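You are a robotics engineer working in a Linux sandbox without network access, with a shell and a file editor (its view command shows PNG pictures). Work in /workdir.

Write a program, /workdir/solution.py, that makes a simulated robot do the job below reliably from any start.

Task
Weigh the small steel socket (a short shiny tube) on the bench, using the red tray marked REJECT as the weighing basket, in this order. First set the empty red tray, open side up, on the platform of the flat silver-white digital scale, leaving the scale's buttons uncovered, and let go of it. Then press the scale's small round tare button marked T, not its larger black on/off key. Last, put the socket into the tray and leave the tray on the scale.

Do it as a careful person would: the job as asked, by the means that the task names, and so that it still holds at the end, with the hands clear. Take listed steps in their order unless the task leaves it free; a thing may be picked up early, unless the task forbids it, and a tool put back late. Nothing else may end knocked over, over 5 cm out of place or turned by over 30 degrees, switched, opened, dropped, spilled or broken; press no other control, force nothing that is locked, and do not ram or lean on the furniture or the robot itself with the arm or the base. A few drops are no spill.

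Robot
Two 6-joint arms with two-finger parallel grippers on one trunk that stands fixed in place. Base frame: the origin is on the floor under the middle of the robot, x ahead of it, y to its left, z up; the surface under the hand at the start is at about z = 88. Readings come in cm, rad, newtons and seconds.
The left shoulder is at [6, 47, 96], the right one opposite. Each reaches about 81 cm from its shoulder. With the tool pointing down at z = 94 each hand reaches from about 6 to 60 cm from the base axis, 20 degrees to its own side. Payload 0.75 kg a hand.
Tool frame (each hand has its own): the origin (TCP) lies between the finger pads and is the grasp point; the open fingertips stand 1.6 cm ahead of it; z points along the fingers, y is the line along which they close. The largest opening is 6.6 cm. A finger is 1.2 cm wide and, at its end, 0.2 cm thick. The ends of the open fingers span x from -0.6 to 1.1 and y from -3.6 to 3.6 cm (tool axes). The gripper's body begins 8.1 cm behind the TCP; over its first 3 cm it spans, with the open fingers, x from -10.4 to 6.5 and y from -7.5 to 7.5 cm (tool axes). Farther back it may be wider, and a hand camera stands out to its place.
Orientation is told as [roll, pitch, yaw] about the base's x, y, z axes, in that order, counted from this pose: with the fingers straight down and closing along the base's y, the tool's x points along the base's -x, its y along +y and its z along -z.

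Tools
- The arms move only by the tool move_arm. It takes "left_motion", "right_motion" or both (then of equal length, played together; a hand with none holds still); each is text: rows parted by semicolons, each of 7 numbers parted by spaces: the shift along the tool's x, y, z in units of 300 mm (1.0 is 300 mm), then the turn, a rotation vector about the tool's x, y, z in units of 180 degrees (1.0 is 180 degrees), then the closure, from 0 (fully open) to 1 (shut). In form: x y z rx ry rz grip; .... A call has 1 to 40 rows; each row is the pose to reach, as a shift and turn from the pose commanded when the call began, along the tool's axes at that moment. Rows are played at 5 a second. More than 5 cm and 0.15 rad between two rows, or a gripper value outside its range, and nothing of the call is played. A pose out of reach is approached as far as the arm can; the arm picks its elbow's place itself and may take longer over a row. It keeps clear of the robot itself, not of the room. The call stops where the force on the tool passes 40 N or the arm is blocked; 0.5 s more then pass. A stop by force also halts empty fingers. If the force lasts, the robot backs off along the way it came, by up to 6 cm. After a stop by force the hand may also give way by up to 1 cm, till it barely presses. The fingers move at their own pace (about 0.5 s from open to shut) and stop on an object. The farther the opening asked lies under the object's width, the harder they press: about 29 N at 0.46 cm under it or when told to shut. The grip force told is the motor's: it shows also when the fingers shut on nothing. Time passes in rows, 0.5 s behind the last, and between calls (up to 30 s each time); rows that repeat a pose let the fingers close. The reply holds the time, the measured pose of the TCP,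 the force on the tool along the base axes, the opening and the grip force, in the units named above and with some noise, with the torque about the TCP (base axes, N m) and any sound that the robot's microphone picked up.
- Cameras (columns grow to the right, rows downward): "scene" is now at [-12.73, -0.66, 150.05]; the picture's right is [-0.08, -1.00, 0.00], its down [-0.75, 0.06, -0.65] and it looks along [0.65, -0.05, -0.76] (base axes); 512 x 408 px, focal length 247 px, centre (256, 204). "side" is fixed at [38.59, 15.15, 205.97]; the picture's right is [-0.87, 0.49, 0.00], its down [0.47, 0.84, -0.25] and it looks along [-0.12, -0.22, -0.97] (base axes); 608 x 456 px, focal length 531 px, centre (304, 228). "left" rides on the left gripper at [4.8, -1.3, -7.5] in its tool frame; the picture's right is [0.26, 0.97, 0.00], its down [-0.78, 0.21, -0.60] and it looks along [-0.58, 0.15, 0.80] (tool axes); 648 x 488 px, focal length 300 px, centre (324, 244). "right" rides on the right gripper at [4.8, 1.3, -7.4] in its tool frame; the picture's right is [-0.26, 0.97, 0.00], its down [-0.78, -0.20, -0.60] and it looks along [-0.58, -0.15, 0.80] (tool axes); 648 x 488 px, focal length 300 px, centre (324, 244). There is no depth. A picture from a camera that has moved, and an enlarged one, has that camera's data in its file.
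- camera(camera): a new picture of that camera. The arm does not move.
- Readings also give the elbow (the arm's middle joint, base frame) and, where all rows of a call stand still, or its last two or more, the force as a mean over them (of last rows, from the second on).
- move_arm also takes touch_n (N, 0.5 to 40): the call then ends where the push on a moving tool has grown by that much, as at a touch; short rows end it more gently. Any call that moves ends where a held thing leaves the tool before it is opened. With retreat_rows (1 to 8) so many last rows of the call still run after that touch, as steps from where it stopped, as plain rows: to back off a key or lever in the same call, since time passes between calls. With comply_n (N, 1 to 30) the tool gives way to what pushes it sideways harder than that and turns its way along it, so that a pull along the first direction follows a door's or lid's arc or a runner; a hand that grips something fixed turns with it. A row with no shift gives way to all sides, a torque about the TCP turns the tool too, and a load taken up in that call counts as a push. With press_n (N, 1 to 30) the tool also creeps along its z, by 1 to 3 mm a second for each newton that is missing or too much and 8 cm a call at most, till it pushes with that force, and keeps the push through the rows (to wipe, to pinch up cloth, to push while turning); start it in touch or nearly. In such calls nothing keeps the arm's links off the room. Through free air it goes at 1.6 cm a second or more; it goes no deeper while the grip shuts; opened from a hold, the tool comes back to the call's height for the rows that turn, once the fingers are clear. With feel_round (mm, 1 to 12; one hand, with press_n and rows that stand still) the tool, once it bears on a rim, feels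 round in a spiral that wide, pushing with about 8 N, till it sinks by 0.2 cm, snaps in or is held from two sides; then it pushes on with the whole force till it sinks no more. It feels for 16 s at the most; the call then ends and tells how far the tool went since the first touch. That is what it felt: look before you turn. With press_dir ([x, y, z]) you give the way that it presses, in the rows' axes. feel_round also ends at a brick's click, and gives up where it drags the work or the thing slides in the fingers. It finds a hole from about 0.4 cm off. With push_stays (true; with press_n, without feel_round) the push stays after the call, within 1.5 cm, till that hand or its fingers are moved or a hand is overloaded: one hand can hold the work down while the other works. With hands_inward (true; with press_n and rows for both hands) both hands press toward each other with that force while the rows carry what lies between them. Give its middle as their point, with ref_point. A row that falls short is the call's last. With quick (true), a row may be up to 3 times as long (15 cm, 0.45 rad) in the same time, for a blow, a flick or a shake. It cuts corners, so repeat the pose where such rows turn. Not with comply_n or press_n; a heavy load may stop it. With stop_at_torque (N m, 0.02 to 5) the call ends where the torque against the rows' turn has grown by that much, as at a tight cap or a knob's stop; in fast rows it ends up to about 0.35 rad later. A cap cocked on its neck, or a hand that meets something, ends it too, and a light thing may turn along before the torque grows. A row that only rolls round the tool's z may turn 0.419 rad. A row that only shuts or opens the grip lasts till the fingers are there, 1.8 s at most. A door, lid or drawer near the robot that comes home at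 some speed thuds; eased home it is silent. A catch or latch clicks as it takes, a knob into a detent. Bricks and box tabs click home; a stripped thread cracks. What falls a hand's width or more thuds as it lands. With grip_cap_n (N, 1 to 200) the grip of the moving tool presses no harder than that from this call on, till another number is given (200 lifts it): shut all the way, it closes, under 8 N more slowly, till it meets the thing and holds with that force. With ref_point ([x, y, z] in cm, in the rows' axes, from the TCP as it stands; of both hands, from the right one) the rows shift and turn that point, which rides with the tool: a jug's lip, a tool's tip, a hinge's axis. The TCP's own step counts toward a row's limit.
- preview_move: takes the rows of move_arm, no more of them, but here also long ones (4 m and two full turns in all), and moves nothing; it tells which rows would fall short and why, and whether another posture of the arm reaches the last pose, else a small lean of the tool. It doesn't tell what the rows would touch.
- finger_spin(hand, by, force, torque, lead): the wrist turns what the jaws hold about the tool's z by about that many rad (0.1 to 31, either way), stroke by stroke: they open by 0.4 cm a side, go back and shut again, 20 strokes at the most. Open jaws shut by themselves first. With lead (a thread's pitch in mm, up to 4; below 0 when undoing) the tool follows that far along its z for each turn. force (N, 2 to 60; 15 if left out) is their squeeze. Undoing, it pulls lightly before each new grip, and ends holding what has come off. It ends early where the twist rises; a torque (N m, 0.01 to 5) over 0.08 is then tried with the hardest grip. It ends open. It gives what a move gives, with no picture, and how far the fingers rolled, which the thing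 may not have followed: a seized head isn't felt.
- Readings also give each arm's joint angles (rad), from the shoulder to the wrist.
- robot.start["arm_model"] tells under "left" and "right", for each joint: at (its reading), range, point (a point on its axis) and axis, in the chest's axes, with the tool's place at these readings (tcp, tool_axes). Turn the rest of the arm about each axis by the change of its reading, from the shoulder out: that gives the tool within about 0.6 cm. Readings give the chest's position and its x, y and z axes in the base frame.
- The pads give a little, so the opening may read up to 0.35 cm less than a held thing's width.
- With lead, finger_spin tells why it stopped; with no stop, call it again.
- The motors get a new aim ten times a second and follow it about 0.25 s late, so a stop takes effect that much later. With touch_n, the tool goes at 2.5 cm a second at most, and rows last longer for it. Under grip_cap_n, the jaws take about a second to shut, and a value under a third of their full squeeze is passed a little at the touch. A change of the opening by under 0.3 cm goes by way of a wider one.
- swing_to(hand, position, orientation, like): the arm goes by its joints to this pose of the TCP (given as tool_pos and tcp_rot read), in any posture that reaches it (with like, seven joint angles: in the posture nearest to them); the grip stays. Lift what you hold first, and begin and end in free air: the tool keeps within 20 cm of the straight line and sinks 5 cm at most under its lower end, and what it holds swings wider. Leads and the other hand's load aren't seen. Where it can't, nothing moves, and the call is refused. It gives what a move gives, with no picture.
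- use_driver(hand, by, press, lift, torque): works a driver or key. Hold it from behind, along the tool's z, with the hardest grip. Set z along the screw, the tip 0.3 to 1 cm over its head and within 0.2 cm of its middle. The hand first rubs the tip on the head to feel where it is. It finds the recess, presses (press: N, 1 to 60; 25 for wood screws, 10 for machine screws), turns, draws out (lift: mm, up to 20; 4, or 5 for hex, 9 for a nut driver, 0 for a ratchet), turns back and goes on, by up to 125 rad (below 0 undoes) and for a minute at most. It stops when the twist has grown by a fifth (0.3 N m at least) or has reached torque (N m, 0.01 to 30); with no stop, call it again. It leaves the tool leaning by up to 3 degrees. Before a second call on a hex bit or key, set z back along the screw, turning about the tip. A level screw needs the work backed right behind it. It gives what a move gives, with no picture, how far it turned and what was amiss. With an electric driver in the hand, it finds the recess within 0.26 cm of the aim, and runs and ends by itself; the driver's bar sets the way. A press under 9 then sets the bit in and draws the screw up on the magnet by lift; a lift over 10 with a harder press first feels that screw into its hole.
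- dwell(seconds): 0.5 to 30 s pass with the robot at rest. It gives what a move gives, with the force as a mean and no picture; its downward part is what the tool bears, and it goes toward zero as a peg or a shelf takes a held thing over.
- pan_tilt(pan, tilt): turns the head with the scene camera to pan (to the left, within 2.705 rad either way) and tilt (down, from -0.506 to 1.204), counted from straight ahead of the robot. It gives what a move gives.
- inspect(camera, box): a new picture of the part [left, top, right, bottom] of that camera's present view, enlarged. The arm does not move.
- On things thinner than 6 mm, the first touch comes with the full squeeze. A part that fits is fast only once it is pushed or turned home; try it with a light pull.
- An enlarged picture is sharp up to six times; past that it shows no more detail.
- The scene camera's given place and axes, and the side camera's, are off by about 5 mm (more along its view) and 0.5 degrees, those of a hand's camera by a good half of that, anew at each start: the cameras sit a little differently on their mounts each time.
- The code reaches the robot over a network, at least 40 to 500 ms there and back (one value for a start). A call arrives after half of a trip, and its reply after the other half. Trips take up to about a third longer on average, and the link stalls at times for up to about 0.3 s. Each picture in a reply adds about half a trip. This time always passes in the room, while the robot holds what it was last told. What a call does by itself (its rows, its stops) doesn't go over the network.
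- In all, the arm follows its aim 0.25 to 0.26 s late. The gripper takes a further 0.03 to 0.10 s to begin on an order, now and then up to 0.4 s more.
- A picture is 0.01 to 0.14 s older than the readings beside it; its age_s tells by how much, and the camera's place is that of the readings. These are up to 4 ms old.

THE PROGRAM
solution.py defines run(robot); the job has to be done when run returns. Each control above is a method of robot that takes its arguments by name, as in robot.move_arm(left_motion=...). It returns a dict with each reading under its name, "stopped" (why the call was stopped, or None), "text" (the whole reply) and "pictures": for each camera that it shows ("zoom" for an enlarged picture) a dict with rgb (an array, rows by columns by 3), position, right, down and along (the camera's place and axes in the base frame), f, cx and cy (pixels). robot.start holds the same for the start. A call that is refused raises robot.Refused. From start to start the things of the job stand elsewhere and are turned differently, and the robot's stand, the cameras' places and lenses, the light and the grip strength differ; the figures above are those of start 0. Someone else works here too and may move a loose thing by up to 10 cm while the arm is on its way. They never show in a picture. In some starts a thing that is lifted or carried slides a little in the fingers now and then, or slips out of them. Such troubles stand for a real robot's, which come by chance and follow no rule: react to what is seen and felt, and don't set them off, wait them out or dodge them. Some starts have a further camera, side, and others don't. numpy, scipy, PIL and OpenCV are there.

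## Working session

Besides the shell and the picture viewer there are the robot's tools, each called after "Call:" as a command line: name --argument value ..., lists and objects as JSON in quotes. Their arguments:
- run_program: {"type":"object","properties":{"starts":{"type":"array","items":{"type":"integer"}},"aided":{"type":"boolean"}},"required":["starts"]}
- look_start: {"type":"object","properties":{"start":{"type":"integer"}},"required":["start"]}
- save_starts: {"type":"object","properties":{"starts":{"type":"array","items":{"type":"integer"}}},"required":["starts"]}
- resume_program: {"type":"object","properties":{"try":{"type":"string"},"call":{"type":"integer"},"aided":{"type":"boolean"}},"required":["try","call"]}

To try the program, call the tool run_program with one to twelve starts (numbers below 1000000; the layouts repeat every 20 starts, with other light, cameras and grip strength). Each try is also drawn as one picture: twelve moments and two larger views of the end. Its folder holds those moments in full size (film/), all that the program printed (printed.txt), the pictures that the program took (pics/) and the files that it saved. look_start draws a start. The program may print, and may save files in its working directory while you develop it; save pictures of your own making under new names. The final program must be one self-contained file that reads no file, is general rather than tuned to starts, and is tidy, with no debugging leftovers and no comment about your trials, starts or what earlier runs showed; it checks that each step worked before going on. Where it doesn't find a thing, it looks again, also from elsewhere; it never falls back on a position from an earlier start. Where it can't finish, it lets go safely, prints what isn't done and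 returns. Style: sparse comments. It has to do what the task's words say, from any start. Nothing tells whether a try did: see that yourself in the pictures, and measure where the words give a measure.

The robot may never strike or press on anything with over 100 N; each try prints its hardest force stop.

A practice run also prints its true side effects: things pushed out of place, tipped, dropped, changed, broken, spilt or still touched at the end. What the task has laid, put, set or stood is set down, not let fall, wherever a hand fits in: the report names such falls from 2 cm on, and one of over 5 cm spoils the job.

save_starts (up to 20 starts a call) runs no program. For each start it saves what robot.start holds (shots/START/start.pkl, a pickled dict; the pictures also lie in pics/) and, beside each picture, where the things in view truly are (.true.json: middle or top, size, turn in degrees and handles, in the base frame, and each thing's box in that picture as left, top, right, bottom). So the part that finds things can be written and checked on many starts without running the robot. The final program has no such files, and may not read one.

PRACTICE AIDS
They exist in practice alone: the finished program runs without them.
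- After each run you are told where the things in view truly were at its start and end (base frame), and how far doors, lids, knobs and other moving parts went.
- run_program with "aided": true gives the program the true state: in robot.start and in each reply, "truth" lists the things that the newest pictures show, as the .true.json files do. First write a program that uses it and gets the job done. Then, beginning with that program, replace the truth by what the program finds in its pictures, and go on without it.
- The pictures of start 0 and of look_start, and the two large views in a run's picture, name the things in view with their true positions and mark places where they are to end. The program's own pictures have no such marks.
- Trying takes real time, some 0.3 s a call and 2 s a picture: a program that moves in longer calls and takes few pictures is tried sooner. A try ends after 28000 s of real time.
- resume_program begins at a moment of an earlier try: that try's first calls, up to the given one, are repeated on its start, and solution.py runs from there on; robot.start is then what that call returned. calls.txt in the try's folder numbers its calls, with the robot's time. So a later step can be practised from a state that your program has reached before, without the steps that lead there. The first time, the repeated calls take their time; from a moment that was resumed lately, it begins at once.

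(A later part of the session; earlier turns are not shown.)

```bash
cd /workdir && cat src/f_job.py
```

```text
# ---- The job. ----

def foot_corners(tray):
    return tray.to_base(ground_grid((0, 0), (TRAY_FOOT_HALF,) * 2, 2 * TRAY_FOOT_HALF, -TRAY_HEIGHT)).reshape(-1, 3)


def well_placed(tray, scale, slack):
    """Whether the tray stands flat on the platform with both buttons free."""
    buttons = scale.to_base([[BUTTON_ROW, side * BUTTON_GAP / 2, 0] for side in (-1, 1)])
    free = box_distance(tray.to_local(buttons), TRAY_HALF, TRAY_CORNER).min()
    off = scale.to_local(tray.pos) - TRAY_PLACE
    note("placed? off", off, "free", free, "yaw", np.degrees(tray.yaw - scale.yaw), "tilt", np.degrees(tray.tilt))
    return free > 1.35 - slack and np.all(np.abs(off) < np.add([1.6, 1.6, 0.9], slack)) and tray.tilt < 0.035


def socket_grasp(socket, heading, above=0.0):
    rot = turn(pitch=-0.2, yaw=heading) @ DOWN
    pads = socket.middle + (0.25 if socket.lying else -1.0) * UP
    return Pose(pads - rot @ [0.25, 0, 0.6] + above * UP, rot)


def best_heading(hand, socket, others, tray):
    """The heading within reach at which the open fingers keep farthest from other things."""
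    def merit(heading):
        grasp = socket_grasp(socket, heading)
        room = box_distance(others @ turn(yaw=heading), np.array([1.0, 4.0]), 0.5).min(initial=2.5)
        at_rim = grasp.to_base([[x, y, -4.5] for x in (-1.5, 4.0) for y in (-3.5, 0.0, 3.5)])
        by_tray = box_distance(tray.to_local(at_rim), TRAY_HALF, TRAY_CORNER).min(initial=1.5)
        strain = max(0.0, 2.0 - hand.spare_reach(grasp))
        awkward = 3 * abs(np.sin(heading - socket.yaw)) if socket.lying else abs(heading + 0.3 * hand.sign)
        return room + by_tray - 0.4 * awkward - 3 * strain

    middle = -0.65 * hand.sign
    turns = socket.yaw + np.array([0, np.pi / 2]) if socket.lying else np.radians(np.arange(0, 180, 10))
    return max(middle + wrap(turns - middle, np.pi), key=merit)


class Job:
    def __init__(self, robot):
        self.rig = Rig(robot)
        self.left, self.right = self.rig.left, self.rig.right
        self.tray = self.scale = None
        self.placed = self.tared = self.loaded = self.tray_held = False
        self.socket_near = self.right.home.pos
        self.socket_held_at = self.first_view = None

    def to_do(self):
        steps = ("set the tray on the scale", "press the tare button", "put the socket into the tray")
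        return [step for step, done in zip(steps, (self.placed, self.tared, self.loaded)) if not done]

    def work(self):
        """Look with the hands clear, do the first step that is not done, and look again."""
        self.park()
        self.rig.turn_head(*HEAD_VIEWS[0])
        self.left.look()
        self.right.look()
        self.find_tray()
        self.rig.trim_scene(self.tray)
        tries = Counter()

        def attempt(step):
            tries[step] += 1
            if tries[step] > MOST_TRIES:
                raise Failure(f"{step} failed {MOST_TRIES} times")
            return tries[step]

        while True:
            self.park()
            self.find_tray()
            self.find_scale()
            self.placed = well_placed(self.tray, self.scale, 0.15 if self.placed else 0.0)
            if not self.placed:
                self.tared = self.tared and self.loaded
                attempt("placing the tray")
                self.place_tray()
            elif not self.tared:
                self.tared = self.press_tare(force=min(7.5 + 1.5 * attempt("pressing the tare button"), 16))
            else:
                socket = self.find_socket()
                self.loaded = self.support(socket.middle) > SCALE_TOP
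                if self.loaded:
                    return self.park()
                attempt("moving the socket")
                self.load_socket(socket)

    def park(self):
        for hand in (self.left, self.right):
            hand.park()

    def stop_safely(self):
        for hand in (self.left, self.right):
            try:
                self.let_go(hand)
                hand.park()
            except (Failure, self.rig.robot.Refused) as reason:
                print(f"The {hand.side} hand could not be drawn back: {reason}.")

    def let_go(self, hand):
        """Lower whatever the hand holds till it rests, open, and lift the hand off."""
        if hand.holds(*SOCKET_HOLD) and self.socket_held_at is not None:
            self.lower_socket(hand)
            hand.set_opening(hand.read("opening") + 2)
        elif hand.holds(*TRAY_HOLD) and self.tray_held:
            self.lower_tray()
            hand.set_opening(FULL_OPENING)
        elif hand.holds(TRAY_HOLD[0], FULL_OPENING):
            hand.set_opening(FULL_OPENING)
        hand.rise_to(TRAVEL_Z - 1)

    def support(self, place):
        """The height of what lies under a place."""
        if box_distance(self.tray.to_local(place), TRAY_HALF, TRAY_CORNER) < 0:
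            return SCALE_TOP + TRAY_FLOOR
        return SCALE_TOP if box_distance(self.scale.to_local(place), SCALE_HALF, 1.5) < 0 else BENCH_Z

    def views(self):
        """Whole pictures of the bench: as the head stands, then from other angles."""
        yield self.rig.scene()
        for pan, tilt in HEAD_VIEWS[1:] + HEAD_VIEWS[:1]:
            self.rig.turn_head(pan, tilt)
            yield self.rig.wide

    # -- The tray and the scale --

    def see_tray(self, guess):
        tray = fit_tray(self.rig.scene(guess.pos - 2 * UP, TRAY_HALF + 6), guess)
        note("tray", tray and (tray.pos.round(2), np.degrees(rotvec(tray.rot)).round(1)), DEBUG.get("sides"))
        return tray

    def find_tray(self):
        for view in self.views():
            guess = spot_tray(view)
            tray = guess and self.see_tray(guess)
            if tray:
                self.tray = tray
                return
        raise Failure("the red tray was not found")

    def find_scale(self):
        for view in self.views():
            for place in ([self.scale.pos] if self.scale else []) + spot_scale(view):
                scale = fit_scale(self.rig.scene(place, 19), place)
                if scale:
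                    note("scale", scale.pos, np.degrees(scale.yaw), DEBUG["gap"], np.array(DEBUG["sizes"]))
                    self.scale = scale
                    return
            # A tray that is out of place may hide the buttons.
            if self.scale and not well_placed(self.tray, self.scale, 0.0):
                return
        raise Failure("the scale was not found")

    def place_tray(self):
        self.tray_held = self.grasp_tray()
        if self.tray_held:
            self.carry_tray()
        self.let_go(self.left)
        self.tray_held = False

    def grasp_tray(self):
        """Take the middle of the left wall, with the wrist leaning back to gain reach."""
        hand = self.left

        def grasp(tray, above=0.0):
            return Pose(tray.to_base([0, TRAY_WALL_AT, above - 1.3]), tray.rot @ turn(pitch=-0.5) @ DOWN)

        def in_place():
            now = self.see_tray(self.tray)
            return now is not None and np.linalg.norm(now.pos - self.tray.pos) < 1.5

        hand.grip = 0.0
        hand.travel(grasp(self.tray, 8.5))
        wall = self.tray
        for above in (5.0, 0.0):
            wall = fit_wall(hand.look(), wall) if in_place() else None
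            note("wall", wall is not None, DEBUG.get("change"), DEBUG.get("fits"))
            if wall is None:
                return False
            hand.reach(grasp(wall, above), **({} if above else {"touch_n": 10}))
        if hand.pose.pos[2] > grasp(wall, 1.2).pos[2] or not in_place():
            return False
        hand.set_opening(0)
        return hand.holds(*TRAY_HOLD)

    def steer_tray(self, goal, step):
        """Move the held tray towards a pose and see where it got; False if it is no longer held."""
        hand, tray = self.left, self.tray
        aim = Pose(goal.to_base(tray.to_local(hand.aim.pos)), goal.rot @ tray.rot.T @ hand.aim.rot)
        if hand.spare_reach(aim) < 0.3:
            note("OUT OF REACH", aim.pos)
            return False
        before = hand.pose
        hand.move(aim, step, rest=2)
        after = hand.pose
        expected = Pose(after.to_base(before.to_local(tray.pos)), after.rot @ before.rot.T @ tray.rot)
        self.tray = self.see_tray(expected) or expected
        return hand.holds(*TRAY_HOLD)

    def carry_tray(self):
        self.tray = self.see_tray(self.tray) or self.tray
        height = SCALE_TOP + TRAY_HEIGHT + 2.0
        level = turn(yaw=wrap(self.scale.yaw, np.pi / 2))

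        # Held by one wall the tray droops, so it is lifted with its free side raised.
        lifted = Pose(at_height(self.tray.pos - [1.0, 0, 0], height + 1.5), turn(roll=-0.08, yaw=self.tray.yaw))
        if not self.steer_tray(lifted, 0.8):
            return
        if abs(self.tray.to_local(self.left.pose.pos)[0]) > 6 or self.tray.tilt > 0.35:
            return

        way = [TRAY_ENTRY, TRAY_PLACE] if self.scale.to_local(self.tray.pos)[1] > TRAY_ENTRY[1] + 2 else [TRAY_PLACE]
        for point in way:
            stop = Pose(at_height(self.scale.to_base(point), height), level)
            for _ in range(4):
                sags = foot_corners(self.tray)[:, 2].min() < SCALE_TOP + 1.0
                raised = Pose(at_height(self.tray.pos, height + 0.5), turn(yaw=self.tray.yaw))
                if not (self.steer_tray(raised, 0.8) if sags else self.steer_tray(stop, 1.2)):
                    return
                if np.linalg.norm((self.tray.pos - stop.pos)[:2]) < 3:
                    break
            else:
                return

        self.scale = fit_scale(self.rig.scene(self.scale.pos, 19), self.scale.pos) or self.scale
        goal = Pose(self.scale.to_base(TRAY_PLACE), level)
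        for _ in range(4):
            if not self.steer_tray(goal.shifted(0.9 * UP), 0.6):
                return
            if np.abs(foot_corners(self.tray) - foot_corners(goal))[:, :2].max() < 0.6:
                break
        self.steer_tray(goal.shifted(-0.25 * UP), 0.4)

    def lower_tray(self):
        for _ in range(3):
            over_scale = box_distance(self.scale.to_local(self.tray.pos), SCALE_HALF, 0) < TRAY_FOOT_HALF
            under = SCALE_TOP if over_scale else BENCH_Z
            gaps = foot_corners(self.tray)[:, 2] - under
            note("gaps", gaps)
            rest = Pose(at_height(self.tray.pos, under + TRAY_HEIGHT - 0.25), turn(yaw=self.tray.yaw))
            if (gaps.mean() < 0.35 and gaps.max() < 0.8) or not self.steer_tray(rest, 0.4):
                return

    # -- The tare button --

    def press_tare(self, force):
        """Press with the shut fingertips, leaning away from the tray; True if the button clicked."""
        hand = self.right
        rot = self.scale.rot @ turn(pitch=-0.35) @ DOWN

        def over(button, back, above=0.0):
            return Pose(button - rot @ [0.55, 0, FINGER_CORNER[2] + back] + above * UP, rot)

        button = tare_button(self.scale)
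        hand.grip = 1.0
        hand.travel(over(button, 9))
        for half, back, above in ((7, 4.5, 0), (2.5, 0.8, 1.0), (2.5, 0, 1.0)):
            seen = sight_tare(hand.look(button, half), button)
            note("tare", seen, DEBUG.get("button"))
            if seen is None or np.linalg.norm(seen - tare_button(self.scale)) > 5:
                hand.move(over(button, 9), step=2.0)
                return False
            button = seen
            hand.reach(over(button, back, above))
        hand.reach(over(button, 0, -1.2), step=0.3, touch_n=force)
        clicked = "click" in self.rig.heard
        hand.move(over(button, 9), step=2.0)
        return clicked

    # -- The socket --

    def nearer_hand(self, place):
        return self.left if place[1] > 0 else self.right

    def look_from_above(self, place, half):
        hand = self.nearer_hand(place)
        (self.left if hand is self.right else self.right).park()
        stand = Pose(at_height(place - [7.5, 0, 0], TRAVEL_Z), DOWN)
        while hand.spare_reach(stand) < 2:
            stand = stand.shifted(0.02 * at_height(hand.shoulder - stand.pos, 0))
        hand.grip = 0.0
        hand.travel(stand)
        return hand.look(place + SOCKET_RADIUS * UP, half)

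    def sockets_in(self, picture, foot, half, stances, sizes=(1.0,)):
        """Matches, stance by stance, but for the tare button, which is as round and as wide as the socket."""
        for stance in stances:
            for match in match_sockets(picture, foot, half, stance, sizes):
                spot = picture.on_level(picture.project(match.middle), TARE_TOP)
                if np.linalg.norm(spot - tare_button(self.scale)) > 1.8:
                    yield match

    def find_socket(self):
        """Search from the head, and then from above with a hand."""
        self.first_view = self.first_view or self.rig.wide
        for look in (self.rig.scene, self.look_from_above):
            socket = self.socket_in_tray(look) or self.socket_moved(look) or self.socket_on_bench(look)
            if socket:
                return socket
        raise Failure("the socket was not found")

    def socket_in_tray(self, look):
        floor = at_height(self.tray.pos, SCALE_TOP + TRAY_FLOOR)
        picture = look(floor, TRAY_HALF)
        for socket in self.sockets_in(picture, floor, TRAY_HALF, STANCES):
            note("in tray?", socket, lies_in_tray(picture, socket, self.tray), DEBUG["red"])
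            if lies_in_tray(picture, socket, self.tray):
                return socket
        return None

    def socket_moved(self, look):
        """Look at the spots that have changed since the first search."""
        wide = self.rig.wide
        for pixel in changed_spots(self.first_view, wide):
            level = self.support(wide.on_level(pixel, SCALE_TOP + SOCKET_RADIUS + 0.5))
            foot = at_height(wide.on_level(pixel, level + SOCKET_RADIUS), level)
            note("changed", foot)
            for socket in self.sockets_in(look(foot, 6), foot, 2.5, STANCES):
                note("moved", socket)
                if self.support(socket.middle) <= SCALE_TOP:
                    return socket
        return None

    def socket_on_bench(self, look):
        places = [np.array([x, y, BENCH_Z]) for x in (30, 50) for y in range(-60, 61, 20)]
        places.sort(key=lambda place: np.linalg.norm((place - self.socket_near)[:2]))
        pictures = {}
        for stance, (number, place) in itertools.product(("upright", "lying"), enumerate(places)):
            picture = pictures[number] = pictures.get(number) or look(place, 12)
            for socket in self.sockets_in(picture, place, 11, [stance]):
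                note("on bench?", socket, self.support(socket.middle), stands_free(picture, socket), DEBUG["free"])
                if self.support(socket.middle) == BENCH_Z and stands_free(picture, socket):
                    return socket
        return None

    def load_socket(self, socket):
        hand = self.nearer_hand(socket.middle)
        self.park()
        self.socket_near = socket.middle
        if self.grasp_socket(hand, socket):
            self.socket_held_at = hand.pose.pos[2] - socket.foot[2]
            self.loaded = self.carry_socket(hand)
            self.socket_near = hand.pose.pos
        self.let_go(hand)
        self.socket_held_at = None

    def grasp_socket(self, hand, socket):
        """Close in step by step, going on only while the hand's camera sees the socket where it was."""
        def sight(half, stances, sizes=(0.93, 1.0, 1.07)):
            picture = hand.look(socket.middle, half + 1.5)
            match = next(self.sockets_in(picture, socket.foot, half, stances, sizes), None)
            note(*(("sight", match, match.ranged(picture)) if match else ("NO SIGHT", DEBUG["matches"][:2])))
            return match and match.ranged(picture)

        others = neighbours(self.rig.scene(socket.middle, 10), socket, self.scale, self.tray)
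        hand.grip = 1 - 4.6 / FULL_OPENING
        hand.travel(socket_grasp(socket, best_heading(hand, socket, others, self.tray), 9))
        stances = sorted(STANCES, key=lambda stance: stance != socket.stance or socket.lying)
        socket = sight(5.5, stances, (0.87, 0.93, 1.0, 1.07, 1.15))
        if socket is None:
            return False
        heading = best_heading(hand, socket, others, self.tray)
        note("heading", np.degrees(heading))
        for above in (4.5, 2.5):
            socket = hand.reach(socket_grasp(socket, heading, above)) and sight(2.5, [socket.stance])
            if not socket:
                return False
        hand.reach(socket_grasp(socket, heading), step=0.5, touch_n=8)
        for corrections in range(4):
            socket = sight(2.5, [socket.stance])
            if socket is None:
                return False
            goal = socket_grasp(socket, heading)
            miss = (goal.pos - hand.pose.pos) @ goal.rot
            note("miss", miss)
            if np.all(np.abs(miss) < np.add([0.4, 0.5, 0.5], 0.15 * corrections)):
                hand.set_opening(0)
                return hand.holds(*SOCKET_HOLD)
            if hand.read("ft_force")[2] > 15:
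                break
            hand.reach(Pose(hand.pose.pos + goal.rot @ np.clip(miss, -1.0, [1.0, 1.0, 0.7]), goal.rot), rest=2)
        return False

    def carry_socket(self, hand):
        """Bring the socket over the rim to just above the tray's floor; False if it is lost on the way."""
        rest = SCALE_TOP + TRAY_FLOOR + self.socket_held_at
        height = rest + TRAY_HEIGHT + 1.5

        def go(goal):
            for _ in range(3):
                arrived = hand.move(goal, step=1.8)
                if arrived or not hand.holds(*SOCKET_HOLD):
                    return hand.holds(*SOCKET_HOLD)
            raise Failure("the way of the socket is blocked")

        def over_tray():
            away = at_height(self.tray.pos - hand.shoulder, 0)
            spot = self.tray.pos - 3.5 * away / np.linalg.norm(away)
            return Pose(at_height(spot, height), turn(pitch=-0.2, yaw=np.arctan2(away[1], away[0])) @ DOWN)

        if not (go(Pose(at_height(hand.aim.pos, height), hand.aim.rot)) and go(over_tray())):
            return False
        self.tray = self.see_tray(self.tray) or self.tray
        return go(over_tray().shifted((rest + 2.0 - height) * UP))

    def lower_socket(self, hand):
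        """Go down till the socket rests. A touch far too high is the joints' friction, and is passed."""
        rest = self.support(hand.pose.pos) + self.socket_held_at
        for _ in range(3):
            hand.move(Pose(at_height(hand.aim.pos, rest - 0.7), hand.aim.rot), step=0.3, touch_n=5)
            note("set down at", hand.pose.pos[2] - rest)
            if hand.pose.pos[2] < rest + 1.0:
                return
            hand.move(hand.aim.shifted(-0.6 * UP))


def run(robot):
    job = Job(robot)
    try:
        job.work()
    except (Failure, robot.Refused) as reason:
        job.stop_safely()
        print(f"Stopped: {reason}. Not done: {', '.join(job.to_do()) or 'the last check'}.")
    else:
        print("Done: the tray is on the scale, the scale was tared and the socket is in the tray.")
```

```bash
cd /workdir && sed -n 120,200p runs/015_start30/out.txt | cut -c1-200; cat li.py; cat b2.sh
```

```text
139s #76 right to [35.   -6.89 98.89] lag [ 1.54 -6.44 -0.52] F (-5.70 -11.80 -2.80) open 0.00 stopped in row 0: forced None
140s #76 right to [ 36.54 -13.33 104.  ] lag [ 0.08  0.06 -1.51] F (0.30 -0.60 -8.40) open 0.00 None None
143s #76 right to [ 26. -54. 113.] lag [-0.24  0.4  -0.39] F (-7.30 3.80 -9.80) open 0.00 None None
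144s #78 tray ([37.03 -4.06 94.86] [-0.2  0.1 -0. ]) [30 30 30 30]
144s #80 scale [32.92 -6.79 89.8 ] -0.07 15.66 [1.77 2.35]
144s #80 placed? off [ 0.   -0.06  0.06] free 2.24 yaw 0.02 tilt 0.23
144s #81 in tray? <l [ 33.33 -16.46  91.12] y-0 z0.992 s0.54> False 1.00
144s #81 in tray? <l [ 35.08 -16.47  91.12] y0 z0.979 s0.52> False 1.00
144s #81 in tray? <l [ 32.19 -16.45  91.12] y-0 z0.994 s0.52> False 1.00
144s #81 in tray? <l [ 37.28 -16.46  91.12] y0 z0.985 s0.50> False 1.00
144s #81 in tray? <l [ 38.45 -16.47  91.12] y-0 z0.980 s0.48> False 1.00
144s #81 in tray? <l [ 40.27 -16.47  91.12] y0 z0.979 s0.47> False 1.00
144s #81 changed [ 39.75 -23.77  88.  ]
144s #83 on bench? <u [ 39.75 -18.45  90.8 ] y40 z1.017 s0.47> 89.80 False 0.59
144s #85 on bench? <u [ 39.75 -18.45  90.8 ] y40 z1.024 s0.47> 89.80 False 0.58
144s #96 on bench? <l [ 34.57 -17.09  88.92] y0 z1.009 s0.49> 89.80 False 0.73
144s #96 on bench? <l [ 31.13 -17.09  88.92] y0 z0.996 s0.49> 89.80 False 0.70
144s #96 on bench? <l [ 41.01 -17.08  88.92] y-0 z1.009 s0.49> 89.80 False 0.67
144s #96 on bench? <l [ 32.55 -17.07  88.92] y0 z1.021 s0.47> 89.80 False 0.73
144s #96 on bench? <l [ 37.46 -17.12  88.92] y1 z0.964 s0.46> 89.80 False 0.75
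144s #96 on bench? <l [ 36.14 -17.09  88.92] y0 z1.009 s0.46> 89.80 False 0.73
144s #96 on bench? <l [24.25  6.63 88.92] y90 z0.965 s0.57> 90.20 False 0.58
144s #96 on bench? <l [31.17  8.82 88.92] y0 z1.103 s0.48> 90.20 False 0.59
144s #96 on bench? <l [40.78  8.88 88.92] y-1 z1.075 s0.45> 88.00 False 0.47
144s #96 on bench? <l [38.48  8.84 88.92] y1 z1.112 s0.44> 90.20 False 0.63
144s #96 on bench? <l [22.65  6.64 88.92] y91 z0.984 s0.44> 88.00 False 0.58
144s #96 on bench? <l [32.46  8.9  88.92] y-1 z1.033 s0.42> 88.00 False 0.61
144s #96 on bench? <l [ 53.49 -29.04  88.92] y-0 z0.939 s0.49> 88.00 False 0.21
144s #96 on bench? <l [ 43.01 -17.07  88.92] y1 z1.014 s0.44> 89.80 False 0.79
144s #96 on bench? <l [ 44.69 -17.05  88.92] y-0 z1.042 s0.44> 89.80 False 0.78
144s #96 on bench? <l [ 39.66 -17.06  88.92] y0 z1.030 s0.43> 89.80 False 0.80
144s #96 on bench? <l [ 41.28 -17.09  88.92] y0 z0.994 s0.43> 89.80 False 0.77
144s #96 on bench? <l [ 45.88 -17.02  88.92] y-0 z1.071 s0.43> 90.20 False 0.84
144s #96 on bench? <l [48.86  8.95 88.92] y0 z0.967 s0.47> 88.00 False 0.62
144s #96 on bench? <l [47.39  8.9  88.92] y-0 z1.024 s0.47> 88.00 False 0.62
144s #96 on bench? <l [50.07  8.89 88.92] y-0 z1.029 s0.47> 88.00 False 0.62
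144s #96 on bench? <l [ 20.57 -44.98  88.92] y90 z0.932 s0.60> 88.00 False 0.27
144s #96 on bench? <l [ 20.72 -47.3   88.92] y90 z1.120 s0.59> 88.00 False 0.26
144s #96 on bench? <l [ 20.63 -49.51  88.92] y90 z1.033 s0.59> 88.00 False 0.27
144s #96 on bench? <l [ 20.65 -50.65  88.92] y91 z1.039 s0.58> 88.00 False 0.20
144s #96 on bench? <l [ 20.62 -43.89  88.92] y90 z0.981 s0.57> 88.00 False 0.25
144s #96 on bench? <l [ 20.62 -41.82  88.92] y90 z0.977 s0.54> 88.00 False 0.25
144s #96 on bench? <l [ 52.5  -28.92  88.92] y175 z0.919 s0.51> 88.00 False 0.51
144s #96 on bench? <l [ 53.52 -29.07  88.92] y-4 z1.016 s0.49> 88.00 False 0.54
144s #96 on bench? <l [ 54.8  -29.72  88.92] y149 z1.062 s0.48> 88.00 False 0.56
144s #96 on bench? <l [31.38  9.   88.92] y-1 z0.944 s0.47> 88.00 False 0.25
144s #96 on bench? <l [32.9   9.   88.92] y1 z0.940 s0.43> 88.00 False 0.27
144s #96 on bench? <l [54.06 21.28 88.92] y0 z1.017 s0.60> 88.00 False 0.40
144s #96 on bench? <l [49.42  9.   88.92] y-0 z0.915 s0.56> 88.00 False 0.25
144s #96 on bench? <l [46.88  8.92 88.92] y-0 z1.005 s0.51> 88.00 False 0.28
144s #96 on bench? <l [48.05  8.93 88.92] y1 z1.005 s0.50> 88.00 False 0.27
144s #96 on bench? <l [54.98 21.33 88.92] y1 z0.951 s0.50> 88.00 False 0.49
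144s #96 on bench? <l [52.91 21.29 88.92] y-1 z1.022 s0.47> 88.00 False 0.37
144s #96 on bench? <l [ 20.54 -69.61  88.92] y90 z0.997 s0.64> 88.00 False 0.20
144s #96 on bench? <l [ 20.58 -70.78  88.92] y90 z1.039 s0.60> 88.00 True 0.14
170s #97 right to [ 20.71 -70.78 105.  ] lag [ 0.    0.14 -0.12] F (0.30 2.60 3.80) open 4.56 None None
171s #97 right to [ 20.71 -70.78  98.81] lag [-0.05  0.08 -0.08] F (1.60 -0.20 6.30) open 4.56 None None
171s #99 sight <l [ 19.4  -65.57  88.92] y88 z0.973 s0.49> <l [ 19.54 -65.46  88.47] y88 z1.000 s0.49>
171s #99 heading -1.53
176s #99 right to [ 19.71 -65.55  93.94] lag [-0.11 -0.07 -0.4 ] F (3.70 -10.80 2.20) open 4.56 None None
176s #101 sight <l [ 18.47 -64.22  88.47] y88 z1.001 s0.67> <l [ 18.46 -64.22  88.49] y88 z1.000 s0.67>
178s #101 right to [ 18.7  -64.15  92.27] lag [-0.01  0.04 -0.29] F (5.50 -9.80 1.20) open 4.56 None None
178s #103 sight <l [ 17.5  -62.22  88.49] y89 z1.168 s0.53> <l [ 17.07 -62.27  89.4 ] y89 z1.000 s0.53>
181s #103 right to [ 17.2  -62.31  90.58] lag [-0.    0.13 -0.16] F (6.50 -8.30 0.70) open 4.56 None None
181s #105 sight <l [ 15.73 -60.85  89.4 ] y90 z0.955 s0.61> <l [ 15.95 -60.85  89.04] y90 z1.000 s0.61>
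181s #105 miss [1.24 1.3  0.25]
183s #105 right to [ 16.3  -61.29  90.13] lag [-0.1   0.01 -0.12] F (7.30 -11.00 -1.20) open 4.56 None None
183s #107 sight <l [ 16.41 -60.12  89.04] y95 z0.875 s0.54> <l [ 16.94 -60.14  88.38] y95 z1.000 s0.54>
183s #107 miss [-0.67  1.16  0.89]
185s #107 right to [ 17.13 -60.31  89.58] lag [-0.14  0.06 -0.09] F (2.40 -10.30 1.30) open 4.56 None None
185s #109 sight <l [ 15.91 -59.11  88.38] y88 z0.899 s0.64> <l [ 16.33 -59.13  87.71] y88 z1.000 s0.64>
185s #109 miss [0.73 1.1  0.76]
187s #109 right to [ 16.58 -59.29  88.75] lag [-0.2   0.1  -0.06] F (3.80 -10.20 2.20) open 4.56 None None
187s #111 sight <l [ 16.84 -58.07  87.71] y97 z0.902 s0.52> <l [ 17.39 -58.09  87.06] y97 z1.000 s0.52>
187s #111 miss [-0.94  1.12  0.95]
189s #111 right to [ 17.67 -58.32  88.25] lag [-0.1   0.13 -0.04] F (4.00 -8.80 1.80) open 4.56 None None
192s #111 right to [ 17.67 -58.32 104.  ] lag [-0.04  0.09 -0.62] F (1.40 0.60 -9.30) open 4.56 None None
194s #111 right to [ 26. -54. 113.] lag [-0.09  0.12 -0.41] F (-7.20 0.90 -10.40) open 4.56 None None
194s #113 tray ([37.02 -4.06 94.86] [-0.2  0.1 -0. ]) [30 30 30 30]
194s #115 scale [32.92 -6.79 89.8 ] -0.06 15.66 [1.77 2.35]
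194s #115 placed? off [-0.   -0.06  0.06] free 2.24 yaw 0.02 tilt 0.22
import sys,pickle,numpy as np,glob
from PIL import Image, ImageDraw
# li.py cols width run:idx,idx ...
cols,w=int(sys.argv[1]),int(sys.argv[2]); ims=[]
for a in sys.argv[3:]:
    run,tags=a.split(':'); L=pickle.load(open(f'runs/{run}/log.pkl','rb'))
    for t in tags.split(','):
        ims.append((run+' #'+t,L[int(t)][1]['rgb']))
h=int(w*0.78); im=Image.new('RGB',(w*cols,h*((len(ims)+cols-1)//cols)))
for k,(n,a) in enumerate(ims):
    a=Image.fromarray(np.asarray(a,np.uint8)); s=min(w/a.width,h/a.height); a=a.resize((int(a.width*s),int(a.height*s)),Image.LANCZOS)
    ImageDraw.Draw(a).text((3,3),n,fill=(255,255,0)); im.paste(a,(w*(k%cols),h*(k//cols)))
im.save('pics/m.png')
python3 brief.py $1 | sed 's/ | in:[li][0-9.]* False [0-9.]*//g; s/Poff \[[^]]*\] free \([0-9.]*\) yaw [-0-9.]* tilt [0-9.]*/P\1/g; s/gaps \[[^]]*\]/g/g; s/ | on:[ul][0-9.]* [0-9.]* False [0-9.]*//g' | cut -c1-${2:-900}
```

```bash
cd /workdir && cat src/d1_round.py src/d2_socket.py
```

```text
def fit_circle(picture, middle, radius):
    """Middle and mean radius of a dark round spot on an assumed level, or None."""
    spokes, logs = circle(72), np.log(picture.rgb[..., 0] + 10)
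    sight = middle - picture.camera.pos
    across = np.arctan2(sight[1], sight[0]) + np.pi / 2
    radii = np.full(len(spokes), radius)

    def waves(points):
        angle = np.arctan2(points[:, 1], points[:, 0]) - across
        return np.stack([np.cos(k * angle - phase) for k in (0, 1, 2) for phase in (0, np.pi / 2)], -1)

    for reach in (0.4, 0.3, 0.2, 0.15):
        pixels, rise = picture.edges(logs, middle + radii[:, None] * spokes, spokes, reach * radius, 0.04 * radius)
        rim = picture.on_level(pixels[rise > 0.04], middle[2]) - middle
        if len(rim) < 40:
            return None
        basis, lengths = waves(rim), np.linalg.norm(rim, axis=1) - radius
        terms = robust_fit(lambda t: np.r_[basis @ t - lengths, 0.1 * t], 6, 0.04 * radius)
        roughness = np.percentile(np.abs(basis @ terms - lengths), 70) / radius
        middle = middle + turn(yaw=across) @ [terms[2], terms[3], 0]
        terms[2:4] = 0
        radii = radius + waves(spokes) @ terms
    DEBUG.update(button=(middle, radius + terms[0] + terms[4], roughness * 100))
    return (middle, radius + terms[0] + terms[4]) if roughness < 0.04 else None


def sight_tare(picture, near):
    """The top of the tare button in a hand's picture. Its size tells the distance, even if the camera is tilted."""
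    eye = picture.camera.pos
    spots = [picture.on_level(pixel, TARE_TOP) for pixel, size in dark_discs(picture, near, 6) if size < 2.25]
    for spot in sorted(spots, key=lambda s: np.linalg.norm(s - near)) + [at_height(near, TARE_TOP)]:
        middle, radius = fit_circle(picture, spot, TARE_RADIUS) or (None, 0)
        if abs(radius / TARE_RADIUS - 1) < 0.2:
            return eye + (middle - eye) * TARE_RADIUS / radius + 0.15 * UP
    return None


# ---- Seeing the socket. It mirrors what is round it, so it is known by its edges. ----

@dataclass
class Socket:
    """Its middle is that of its top while it stands and that of its axis when it lies."""
    middle: np.ndarray
    stance: str
    yaw: float
    size: float = 1.0
    score: float = 0.0

    @property
    def lying(self):
        return self.stance == "lying"

    @property
    def foot(self):
        return self.middle - SOCKET_MIDDLE[self.stance] * UP

    def edges(self, eye):
        """Short pieces of the edges that show from a place, as seen on the level of the middle."""
        rot = turn(yaw=self.yaw)
        if self.lying:
            sight = (eye - self.middle) @ rot
            ring = circle(18)[:, [2, 0, 1]] * SOCKET_RADIUS
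            end = np.array([np.copysign(SOCKET_LENGTH / 2, sight[0]), 0, 0])
            side = np.cross(end, sight) * SOCKET_RADIUS / np.linalg.norm(np.cross(end, sight))
            lines = [np.r_[ring, ring[:1]] + end, np.roll(ring, 4 - np.argmax(ring @ sight), 0)[:9] - end]
            lines += [np.linspace(-end, end, 15) + sign * side for sign in (-1, 1)]
        else:
            count, flats = SOCKET_HOLES[self.stance]
            ring, corners = circle(36) * (SOCKET_RADIUS - 0.02), circle(count) * flats / 2 / np.cos(np.pi / count)
            lines = [np.r_[ring, ring[:1]]]
            lines += [np.linspace(corners[k - 1], corners[k], 36 // count + 3)[1:-1] for k in range(count)]
        pieces = np.vstack([np.stack([line[:-1], line[1:]], 1) for line in lines])
        rays = self.middle + self.size * pieces @ rot.T - eye
        return eye + rays * (self.middle[2] - eye[2]) / rays[..., 2:]

    def ranged(self, picture):
        """The same socket at the distance that its size tells, which a tilted camera does not spoil."""
        eye, size = picture.camera.pos, np.clip(self.size, 0.92, 1.1) if self.lying else self.size
        return replace(self, middle=eye + (self.middle - eye) / size, size=1.0)


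def edge_field(picture, grid):
    """Each edge's direction as a doubled angle, scaled so that faint and strong edges count alike."""
    view = np.log(picture.sample(picture.gray, grid) + 10)
    slope = ndimage.gaussian_filter(view, 0.9, order=(1, 0)) + 1j * ndimage.gaussian_filter(view, 0.9, order=(0, 1))
    seen = np.isfinite(slope)
    slope = np.where(seen, slope, 0)
    grain = 0.005 + (4 * np.percentile(np.abs(slope[seen]), 40) if seen.any() else 0)
    return (-slope ** 2 / (2 * ndimage.gaussian_filter(np.abs(slope) ** 2, 1.5) + grain ** 2)).astype(np.complex64)


def lone_clusters(field, step):
    """How much denser the edges are within a socket's size of each cell than round it."""
    busy = cv2.resize(np.abs(field), None, fx=0.25, fy=0.25, interpolation=cv2.INTER_AREA)
    reach = np.linalg.norm(ground_grid((0, 0), (3.2, 3.2), 4 * step, 0), axis=-1)
    core, ring = reach < 1.3, (reach > 2.1) & (reach < 3.2)
    return cv2.resize(cv2.filter2D(busy, -1, core / core.sum() - ring / ring.sum()), field.shape[::-1])


def match_sockets(picture, foot, half, stance, sizes=(1.0,)):
    """The good matches of a socket in a given stance round a point of its support, the best first."""
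    step, eye, lying = 0.05, picture.camera.pos, stance == "lying"
    near = foot + SOCKET_MIDDLE[stance] * UP
    grid = ground_grid(near, (half + 3, half + 3), step, near[2])
    field = edge_field(picture, grid)
    bonus = lone_clusters(field, step) * lying

    def cell(points):
        return (points - grid[0, 0])[..., :2] / step

    def marks(socket):
        pieces = socket.edges(eye)
        along = (pieces[:, 1] - pieces[:, 0]) @ [1, 1j, 0]
        return cell(pieces.mean(1)), np.conj(along / np.abs(along)) ** 2 / len(along)

    def coarse(shape):
        cells, weights = marks(shape)
        cells = np.round(cells - cell(near)).astype(int)
        kernel = np.zeros(2 * np.abs(cells).max(0) + 1, np.complex64)
        np.add.at(kernel, tuple((cells + np.abs(cells).max(0)).T), weights)
        return cv2.filter2D(soft.real, -1, kernel.real) - cv2.filter2D(soft.imag, -1, kernel.imag)

    def fine(socket):
        cells, weights = marks(socket)
        return ((ndimage.map_coordinates(field, cells.T, order=1) @ weights).real
                + ndimage.map_coordinates(bonus, cell(socket.middle)[:, None], order=1)[0])

    period = 180 if lying else 360 // SOCKET_HOLES[stance][0]
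    shapes = [Socket(near, stance, yaw, size) for yaw in np.radians(np.arange(0, period, 12)) for size in sizes]
    soft = ndimage.gaussian_filter(field, 2 if lying else 0.8)
    scores = np.array([coarse(shape) for shape in shapes]) + 0.6 * bonus
    within = np.abs(grid - near).max(-1) <= half
    found = []
    for middle in peaks(np.where(within, scores.max(0), 0), grid, 1.2, 6, 0.1):
        row, col = np.round(cell(middle)).astype(int)
        shape = shapes[scores[:, row, col].argmax()]

        def changed(change):
            return Socket(middle + [*change[:2], 0], stance, shape.yaw + change[2], shape.size + change[3] / 2)

        fit = minimize(lambda change: -fine(changed(change)), np.zeros(4), method="Nelder-Mead",
                       options={"initial_simplex": 0.06 * np.eye(5, 4, -1), "xatol": 0.004, "fatol": 0.002})
        found.append(replace(changed(fit.x), score=-fit.fun))
    DEBUG.update(matches=sorted(found, key=lambda socket: -socket.score))
    good = [s for s in found if s.score > 0.42 and 0.87 * min(sizes) < s.size < 1.13 * max(sizes)]
    return sorted(good, key=lambda socket: -socket.score)


def changed_spots(before, now):
    """Pixels of the small spots outside the tray in which two pictures from the head differ."""
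    grid = ground_grid((40, 0), (22, 66), 0.3, BENCH_Z + 1.1)
    old, new = (picture.sample(np.where(ndimage.binary_dilation(picture.red()), np.nan, picture.gray), grid)
                for picture in (before, now))
    change = np.log((new + 10) / (old + 10))
    change = np.sqrt(ndimage.gaussian_filter(np.nan_to_num(change - np.nanmedian(change)) ** 2, 2.5))
    small = ndimage.uniform_filter((change > 0.15) * 1.0, 40) < 0.35
    DEBUG.update(change=change, small=small)
    return [now.project(place) for place in peaks(change * small, grid, 4.5, 6, 0.15)]


def clutter(picture, grid):
    """Which points of a grid at the bench's height do not show bare bench."""
    view = np.stack([picture.sample(picture.rgb[..., k], grid) for k in range(3)], -1)
    seen = np.isfinite(view).all(-1)
    view = np.log(cv2.GaussianBlur(np.nan_to_num(view), (0, 0), 1) + 10)
    light, tint = view.mean(-1), view[..., 0] - view[..., 2]
    plain = seen & (np.abs(tint) < 0.3)
    if not plain.any():
        return seen
    return seen & ((light < np.percentile(light[plain], 60) - 0.6) | (np.abs(tint - np.median(tint[plain])) > 0.15))


def stands_free(picture, socket):
    """Whether bare bench shows round a match. Straight edges pass for a lying socket, so it needs more."""
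    grid = ground_grid(socket.middle, (9, 9), 0.15, BENCH_Z)
    reach = np.linalg.norm(grid - picture.on_level(picture.project(socket.foot + SOCKET_RADIUS * UP), BENCH_Z), axis=-1)
    ring = (reach > 2.6) & (reach < 3.8)
    view = np.log(np.nan_to_num(picture.sample(picture.gray, grid)) + 10)
    sharp = ndimage.gaussian_gradient_magnitude(view, 0.8) > 0.06
    DEBUG.update(free=(sharp | clutter(picture, grid))[ring].mean())
    taken = (sharp | clutter(picture, grid))[ring].mean()
    return taken < 0.15 and socket.score > 0.55 if socket.lying else taken < 0.55


def lies_in_tray(picture, socket, tray):
    """Whether a match is something other than red plastic on the part of the tray's floor that shows."""
    patch = socket.middle + np.vstack([circle(12) * radius for radius in (0.2, 0.4, 0.6, 0.8)])
    in_view = box_distance(picture.on_plane(picture.project(socket.middle), tray), TRAY_HALF, TRAY_CORNER) < -1
    on_floor = box_distance(tray.to_local(socket.middle), TRAY_FOOT_HALF, TRAY_CORNER) < 0
    DEBUG.update(red=picture.sample(picture.red().astype(np.float32), patch).mean())
    return in_view and on_floor and picture.sample(picture.red().astype(np.float32), patch).mean() < 0.8


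def neighbours(picture, socket, scale, tray):
    """Where other things stand round a socket, counted from its middle."""
    grid = ground_grid(socket.middle, (8, 8), 0.2, BENCH_Z)
    axis = picture.on_level(picture.project(np.linspace(socket.foot, socket.middle, 8)), BENCH_Z)
    own = np.linalg.norm(grid[..., None, :] - axis, axis=-1).min(-1) < (2.4 if socket.lying else 1.8)
    taken = ndimage.binary_opening(clutter(picture, grid) & ~own, iterations=2)
    if socket.foot[2] < SCALE_TOP - 1:
        taken |= box_distance(scale.to_local(grid), SCALE_HALF, 1.5) < 0
    taken |= box_distance(tray.to_local(grid), TRAY_HALF, TRAY_CORNER) < 0.5
    return grid[taken] - socket.middle
```

```bash
cd /workdir && cat src/a_base.py src/e_rig.py
```

```text
"""Weigh a socket: set the red tray on the scale, press tare, put the socket into the tray."""
import itertools
from collections import Counter
from dataclasses import dataclass, replace

import cv2
import numpy as np
from scipy import ndimage
from scipy.optimize import least_squares, minimize
from scipy.spatial.transform import Rotation

# Lengths are in cm, angles in rad.
BENCH_Z = 88.0

TRAY_HALF, TRAY_FOOT_HALF, TRAY_HEIGHT, TRAY_CORNER = 12.95, 12.4, 5.0, 1.8
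TRAY_RIM, TRAY_FLOOR, TRAY_WALL_AT = 0.75, 0.4, 12.3

SCALE_HALF = np.array([14.5, 12.0])
SCALE_TOP = BENCH_Z + 1.8
BUTTON_ROW, BUTTON_GAP = -11.1, 15.6
TARE_RADIUS, TARE_TOP = 0.9, SCALE_TOP + 0.3

SOCKET_RADIUS, SOCKET_LENGTH = 0.92, 2.8
STANCES = ("upright", "inverted", "lying")
SOCKET_HOLES = {"upright": (6, 1.32), "inverted": (4, 0.97)}  # corners, width across the flats
SOCKET_MIDDLE = {"upright": SOCKET_LENGTH, "inverted": SOCKET_LENGTH, "lying": SOCKET_RADIUS}

FULL_OPENING = 6.6
FINGER_CORNER = np.array([0.85, 0.08, 1.6])
TRAY_HOLD, SOCKET_HOLD = (0.12, 1.2), (1.2, 3.2)  # openings that tell a hold

# The tray goes a little behind the platform's middle, off the buttons, and towards the hand that holds it.
TRAY_PLACE = np.array([4.1, 2.8, TRAY_HEIGHT])
TRAY_ENTRY = np.array([2.3, 20.0, TRAY_HEIGHT])
TRAVEL_Z = BENCH_Z + 17
HEAD_VIEWS = [(0.0, 0.9), (0.35, 0.85), (-0.35, 0.85), (0.0, 1.05)]
MOST_TRIES = 8

DOWN = np.diag([-1.0, 1.0, -1.0])
UP = np.array([0.0, 0.0, 1.0])


class Failure(Exception):
    pass


def turn(roll=0.0, pitch=0.0, yaw=0.0):
    return Rotation.from_euler("xyz", [roll, pitch, yaw]).as_matrix()


def rotvec(matrix):
    return Rotation.from_matrix(matrix).as_rotvec()


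def wrap(angle, period):
    return (angle + period / 2) % period - period / 2


def at_height(point, z):
    return np.array([point[0], point[1], z])


def circle(count):
    angles = np.arange(count) * 2 * np.pi / count
    return np.stack([np.cos(angles), np.sin(angles), np.zeros(count)], -1)


def box_distance(points, half, corner):
    """Signed distance of points (x, y) from a rounded rectangle about the origin."""
    q = np.abs(points[..., :2]) - (half - corner)
    return np.linalg.norm(np.maximum(q, 0), axis=-1) + np.minimum(q.max(-1), 0) - corner


@dataclass
class Pose:
    pos: np.ndarray
    rot: np.ndarray

    def to_base(self, points):
        return self.pos + np.asarray(points, float) @ self.rot.T

    def to_local(self, points):
        return (np.asarray(points, float) - self.pos) @ self.rot

    def shifted(self, shift):
        return Pose(self.pos + shift, self.rot)

    def nudged(self, change):
        return Pose(self.pos + change[:3], Rotation.from_rotvec(change[3:]).as_matrix() @ self.rot)

    @property
    def yaw(self):
        return np.arctan2(self.rot[1, 0], self.rot[0, 0])

    @property
    def tilt(self):
        return np.arccos(np.clip(abs(self.rot[2, 2]), 0, 1))


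class Picture:
    def __init__(self, data):
        self.rgb = np.asarray(data["rgb"], np.float32)
        self.gray = self.rgb.mean(-1)
        axes = np.stack([data["right"], data["down"], data["along"]], -1)
        self.camera = Pose(np.array(data["position"], float), Rotation.from_matrix(axes).as_matrix())
        self.focal = data["f"]
        self.centre = np.array([data["cx"], data["cy"]]) - 0.5

    def project(self, points):
        local = self.camera.to_local(points)
        return self.centre + self.focal * local[..., :2] / np.maximum(local[..., 2:], 1e-3)

    def rays(self, pixels):
        flat = (np.asarray(pixels, float) - self.centre) / self.focal
        return np.concatenate([flat, np.ones_like(flat[..., :1])], -1) @ self.camera.rot.T

    def on_level(self, pixels, z):
        rays = self.rays(pixels)
        return self.camera.pos + rays * (z - self.camera.pos[2]) / rays[..., 2:]

    def on_plane(self, pixels, pose, z=0.0):
        """Where the pixels' rays meet the plane at local height z of a pose, in its axes."""
        eye, rays = pose.to_local(self.camera.pos), self.rays(pixels) @ pose.rot
        return eye + rays * (z - eye[2]) / rays[..., 2:]

    def sample(self, channel, points):
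        pixels = self.project(points)
        return ndimage.map_coordinates(channel, [pixels[..., 1], pixels[..., 0]], order=1, cval=np.nan)

    def edges(self, channel, points, normals, reach, blur):
        """Pixel and height of the channel's largest step up along each normal."""
        steps = np.arange(-reach, reach + 1e-6, blur / 3)
        lines = points[:, None] + steps[:, None] * normals[:, None]
        rise = ndimage.gaussian_filter1d(self.sample(channel, lines), 3, order=1, mode="nearest")
        rise = np.nan_to_num(rise) * 3 * np.sqrt(2 * np.pi)
        best = (rise * (1 - 0.3 * (steps / reach) ** 2)).argmax(1)
        rows = np.arange(len(points))
        return self.project(lines[rows, best]), rise[rows, best]

    def red(self):
        """The pixels that are nearly as red as the red things in the picture, whatever its colour cast."""
        r, g, b = np.moveaxis(cv2.GaussianBlur(self.rgb, (0, 0), 0.8), -1, 0)
        redness = r / (r + g + b + 20)
        reddish = (redness > 0.39) & (g - b < 0.25 * (r - b)) & (r > 70)
        return reddish & (redness > np.median(redness[reddish]) - 0.06) if reddish.any() else reddish


def ground_grid(centre, half, step, z):
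    x = np.arange(-half[0], half[0] + 1e-6, step) + centre[0]
    y = np.arange(-half[1], half[1] + 1e-6, step) + centre[1]
    return np.stack(np.broadcast_arrays(x[:, None], y[None, :], z), -1)


def robust_fit(residuals, count, scale):
    return least_squares(residuals, np.zeros(count), loss="cauchy", f_scale=scale).x


# ---- The robot. ----

def mount_offset(picture, tool, opening):
    """How far a hand's camera sits from its given place, in tool axes, by the open fingers' tips."""
    value = cv2.GaussianBlur(picture.rgb.max(-1), (0, 0), 0.7)
    pixels = np.moveaxis(np.indices(value.shape)[::-1], 0, -1)
    corners = np.array([FINGER_CORNER * [1, side, 1] + [0, side * opening / 2, 0] for side in (-1, 1)])
    tips = []
    for corner in corners:
        middle = picture.project(tool.to_base(corner))
        outward = picture.project(tool.to_base(corner + [0.1, -0.07 * np.sign(corner[1]), 0])) - middle
        window = np.linalg.norm(pixels - middle, axis=-1) < 0.11 * picture.focal
        dark, light = np.percentile(value[window], [3, 70])
        finger = pixels[largest_patch(window & (value < dark + 0.4 * (light - dark)))]
        if light < 2 * dark or len(finger) < 30:
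            return None
        tips.append(finger[np.argsort(finger @ outward)[-3:]].mean(0))
    eye, rays = tool.to_local(picture.camera.pos), picture.rays(tips) @ tool.rot
    fit = least_squares(lambda t: np.cross(corners - eye - t, rays).ravel(), np.zeros(3))
    DEBUG.update(mount=(fit.x.round(2), np.abs(fit.fun).max().round(3)))
    return fit.x if np.abs(fit.fun).max() < 0.08 and np.abs(fit.x).max() < 1 else None


class Hand:
    def __init__(self, rig, side):
        self.rig, self.side = rig, side
        self.sign = 1 if side == "left" else -1
        self.aim, self.grip = self.pose, 0.0
        self.home = Pose(np.array([26.0, self.sign * 54.0, BENCH_Z + 25]), DOWN)
        self.mount = None
        model = rig.reading["arm_model"][side]
        shoulder, elbow, wrist = (np.array(model["point"][k]) for k in (1, 3, 5))
        self.shoulder = shoulder + rig.reading["chest position"]
        self.length = np.linalg.norm(elbow - shoulder) + np.linalg.norm(wrist - elbow)
        self.tool_length = np.linalg.norm(wrist - model["tcp"])

    def read(self, name):
        return self.rig.reading[f"{self.side}_{name}"]

    @property
    def pose(self):
        return Pose(np.array(self.read("tool_pos")), turn(*self.read("tcp_rot")) @ DOWN)

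    def holds(self, least, most):
        return self.grip == 1 and least < self.read("opening") < most

    def spare_reach(self, pose):
        return self.length - np.linalg.norm(pose.to_base([0, 0, -self.tool_length]) - self.shoulder)

    def move(self, goal, step=3.5, rest=0, **options):
        """Go straight to a commanded pose; False if the move was stopped."""
        start = self.aim
        shift, swing = start.to_local(goal.pos), rotvec(start.rot.T @ goal.rot)

        def part_way(part):
            return Pose(start.to_base(shift * part), start.rot @ Rotation.from_rotvec(swing * part).as_matrix())

        count = int(np.ceil(max(np.linalg.norm(shift) / step, np.linalg.norm(swing) / 0.09, 1)))
        parts = np.arange(1, count + 1) / count
        if count > 3 and not options:
            parts = np.arange(1, count + 3) / (count + 2)
            parts -= 0.6 * np.sin(2 * np.pi * parts) / (2 * np.pi) * min(1, 4 / count + 0.2)
        if len(parts) + rest > 40:
            return self.move(part_way(0.5), step, **options) and self.move(goal, step, rest, **options)
        rows = [np.r_[shift * t / 30, swing * t / np.pi, self.grip] for t in np.r_[parts, np.ones(rest)]]
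        motion = "; ".join(" ".join(f"{value:.5f}" for value in row) for row in rows)
        reply = self.rig.act("move_arm", **{f"{self.side}_motion": motion}, **options)
        note(self.side, "to", goal.pos, "lag", self.pose.pos - goal.pos, "F", self.read("ft_force"), "open", self.read("opening"), reply["stopped"] and reply["stopped"][:110], reply.get("heard"))
        if not reply["stopped"]:
            self.aim = goal
        elif "touch_n" in options:
            self.aim = part_way(start.to_local(self.pose.pos) @ shift / (shift @ shift + 1e-6))
        else:
            self.aim = self.pose
        return not reply["stopped"]

    def reach(self, goal, step=2.0, **options):
        """Like move, but allowing for how far the soft arm trails its command."""
        lag = np.clip(self.pose.pos - self.aim.pos, -0.8, 0.8)
        return self.move(goal.shifted(-lag), step, **options)

    def rise_to(self, z):
        if self.aim.pos[2] < z - 1:
            self.move(Pose(at_height(self.aim.pos, z), self.aim.rot), step=2.0)

    def set_opening(self, opening):
        self.grip = float(np.clip(1 - opening / FULL_OPENING, 0, 1))
        self.move(self.aim, rest=3)

    def travel(self, goal):
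        """Go to a pose by way of a safe height."""
        if self.spare_reach(goal) < 0.5:
            raise Failure(f"the {self.side} hand cannot reach {np.round(goal.pos)}")
        for _ in range(3):
            if np.linalg.norm((self.aim.pos - goal.pos)[:2]) > 4:
                self.rise_to(TRAVEL_Z)
                if goal.pos[2] < TRAVEL_Z - 0.5 and not self.move(Pose(at_height(goal.pos, TRAVEL_Z), goal.rot)):
                    continue
            if self.move(goal):
                return
        raise Failure(f"the way of the {self.side} hand is blocked")

    def park(self):
        if np.linalg.norm(self.aim.pos - self.home.pos) > 1:
            self.travel(self.home)
            # Stops leave the commanded pose known only roughly; an absolute move sets it anew.
            self.rig.act("swing_to", hand=self.side, position=self.home.pos.tolist(), orientation=[0, 0, 0],
                         like=self.read("joint angles"))

    def look(self, close_to=None, half=0):
        """A picture of this hand's camera, enlarged round a point if one is given."""
        picture = self.rig.picture(self.side)
        if self.mount is None and self.read("opening") > FULL_OPENING - 0.2:
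            self.mount = mount_offset(picture, self.pose, self.read("opening"))
            note("mount", self.mount, DEBUG.get("mount"))
        if close_to is not None:
            picture = self.rig.enlarged(self.side, picture, close_to, half)
        if self.mount is not None:
            picture.camera = picture.camera.shifted(self.pose.rot @ self.mount)
        return picture


class Rig:
    def __init__(self, robot):
        self.robot, self.reading = robot, dict(robot.start)
        self.left, self.right = Hand(self, "left"), Hand(self, "right")
        self.wide, self.heard = None, ""
        self.trim = np.zeros(6)

    def act(self, name, **arguments):
        reply = getattr(self.robot, name)(**arguments)
        self.reading.update(reply)
        self.heard = str(reply.get("heard") or "")
        return reply

    def picture(self, camera):
        return Picture(self.robot.camera(camera=camera)["pictures"][camera])

    def enlarged(self, camera, whole, middle, half):
        corners = whole.project(ground_grid(middle, (half, half), 2 * half, middle[2])).reshape(-1, 2)
        size = np.array(whole.gray.shape[::-1])
        low = np.clip(corners.min(0), 0, size - 40)
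        high = np.clip(corners.max(0), low + 40, size)
        reply = self.robot.inspect(camera=camera, box=[int(value) for value in (*low, *high)])
        return Picture(reply["pictures"]["zoom"])

    def turn_head(self, pan, tilt):
        self.act("pan_tilt", pan=pan, tilt=tilt)
        self.trim = np.zeros(6)
        self.scene()

    def scene(self, close_to=None, half=0):
        """A picture of the scene camera, enlarged round a point if one is given."""
        if close_to is None:
            picture = self.wide = self.picture("scene")
        else:
            picture = self.enlarged("scene", self.wide, close_to, half)
        picture.camera = picture.camera.nudged(self.trim)
        return picture

    def trim_scene(self, tray):
        """Take out the scene camera's errors of height and lean by a tray that stands on the bench."""
        lean = np.cross(tray.rot[:, 2], UP)
        eye = self.wide.camera.pos
        lift = BENCH_Z + TRAY_HEIGHT - (tray.pos + np.cross(lean, tray.pos - eye))[2]
        if np.linalg.norm(lean) < 0.035 and abs(lift) < 3.5:
            self.trim += np.r_[0, 0, lift, lean]
            note("trim", self.trim[2], np.degrees(self.trim[3:]))
```

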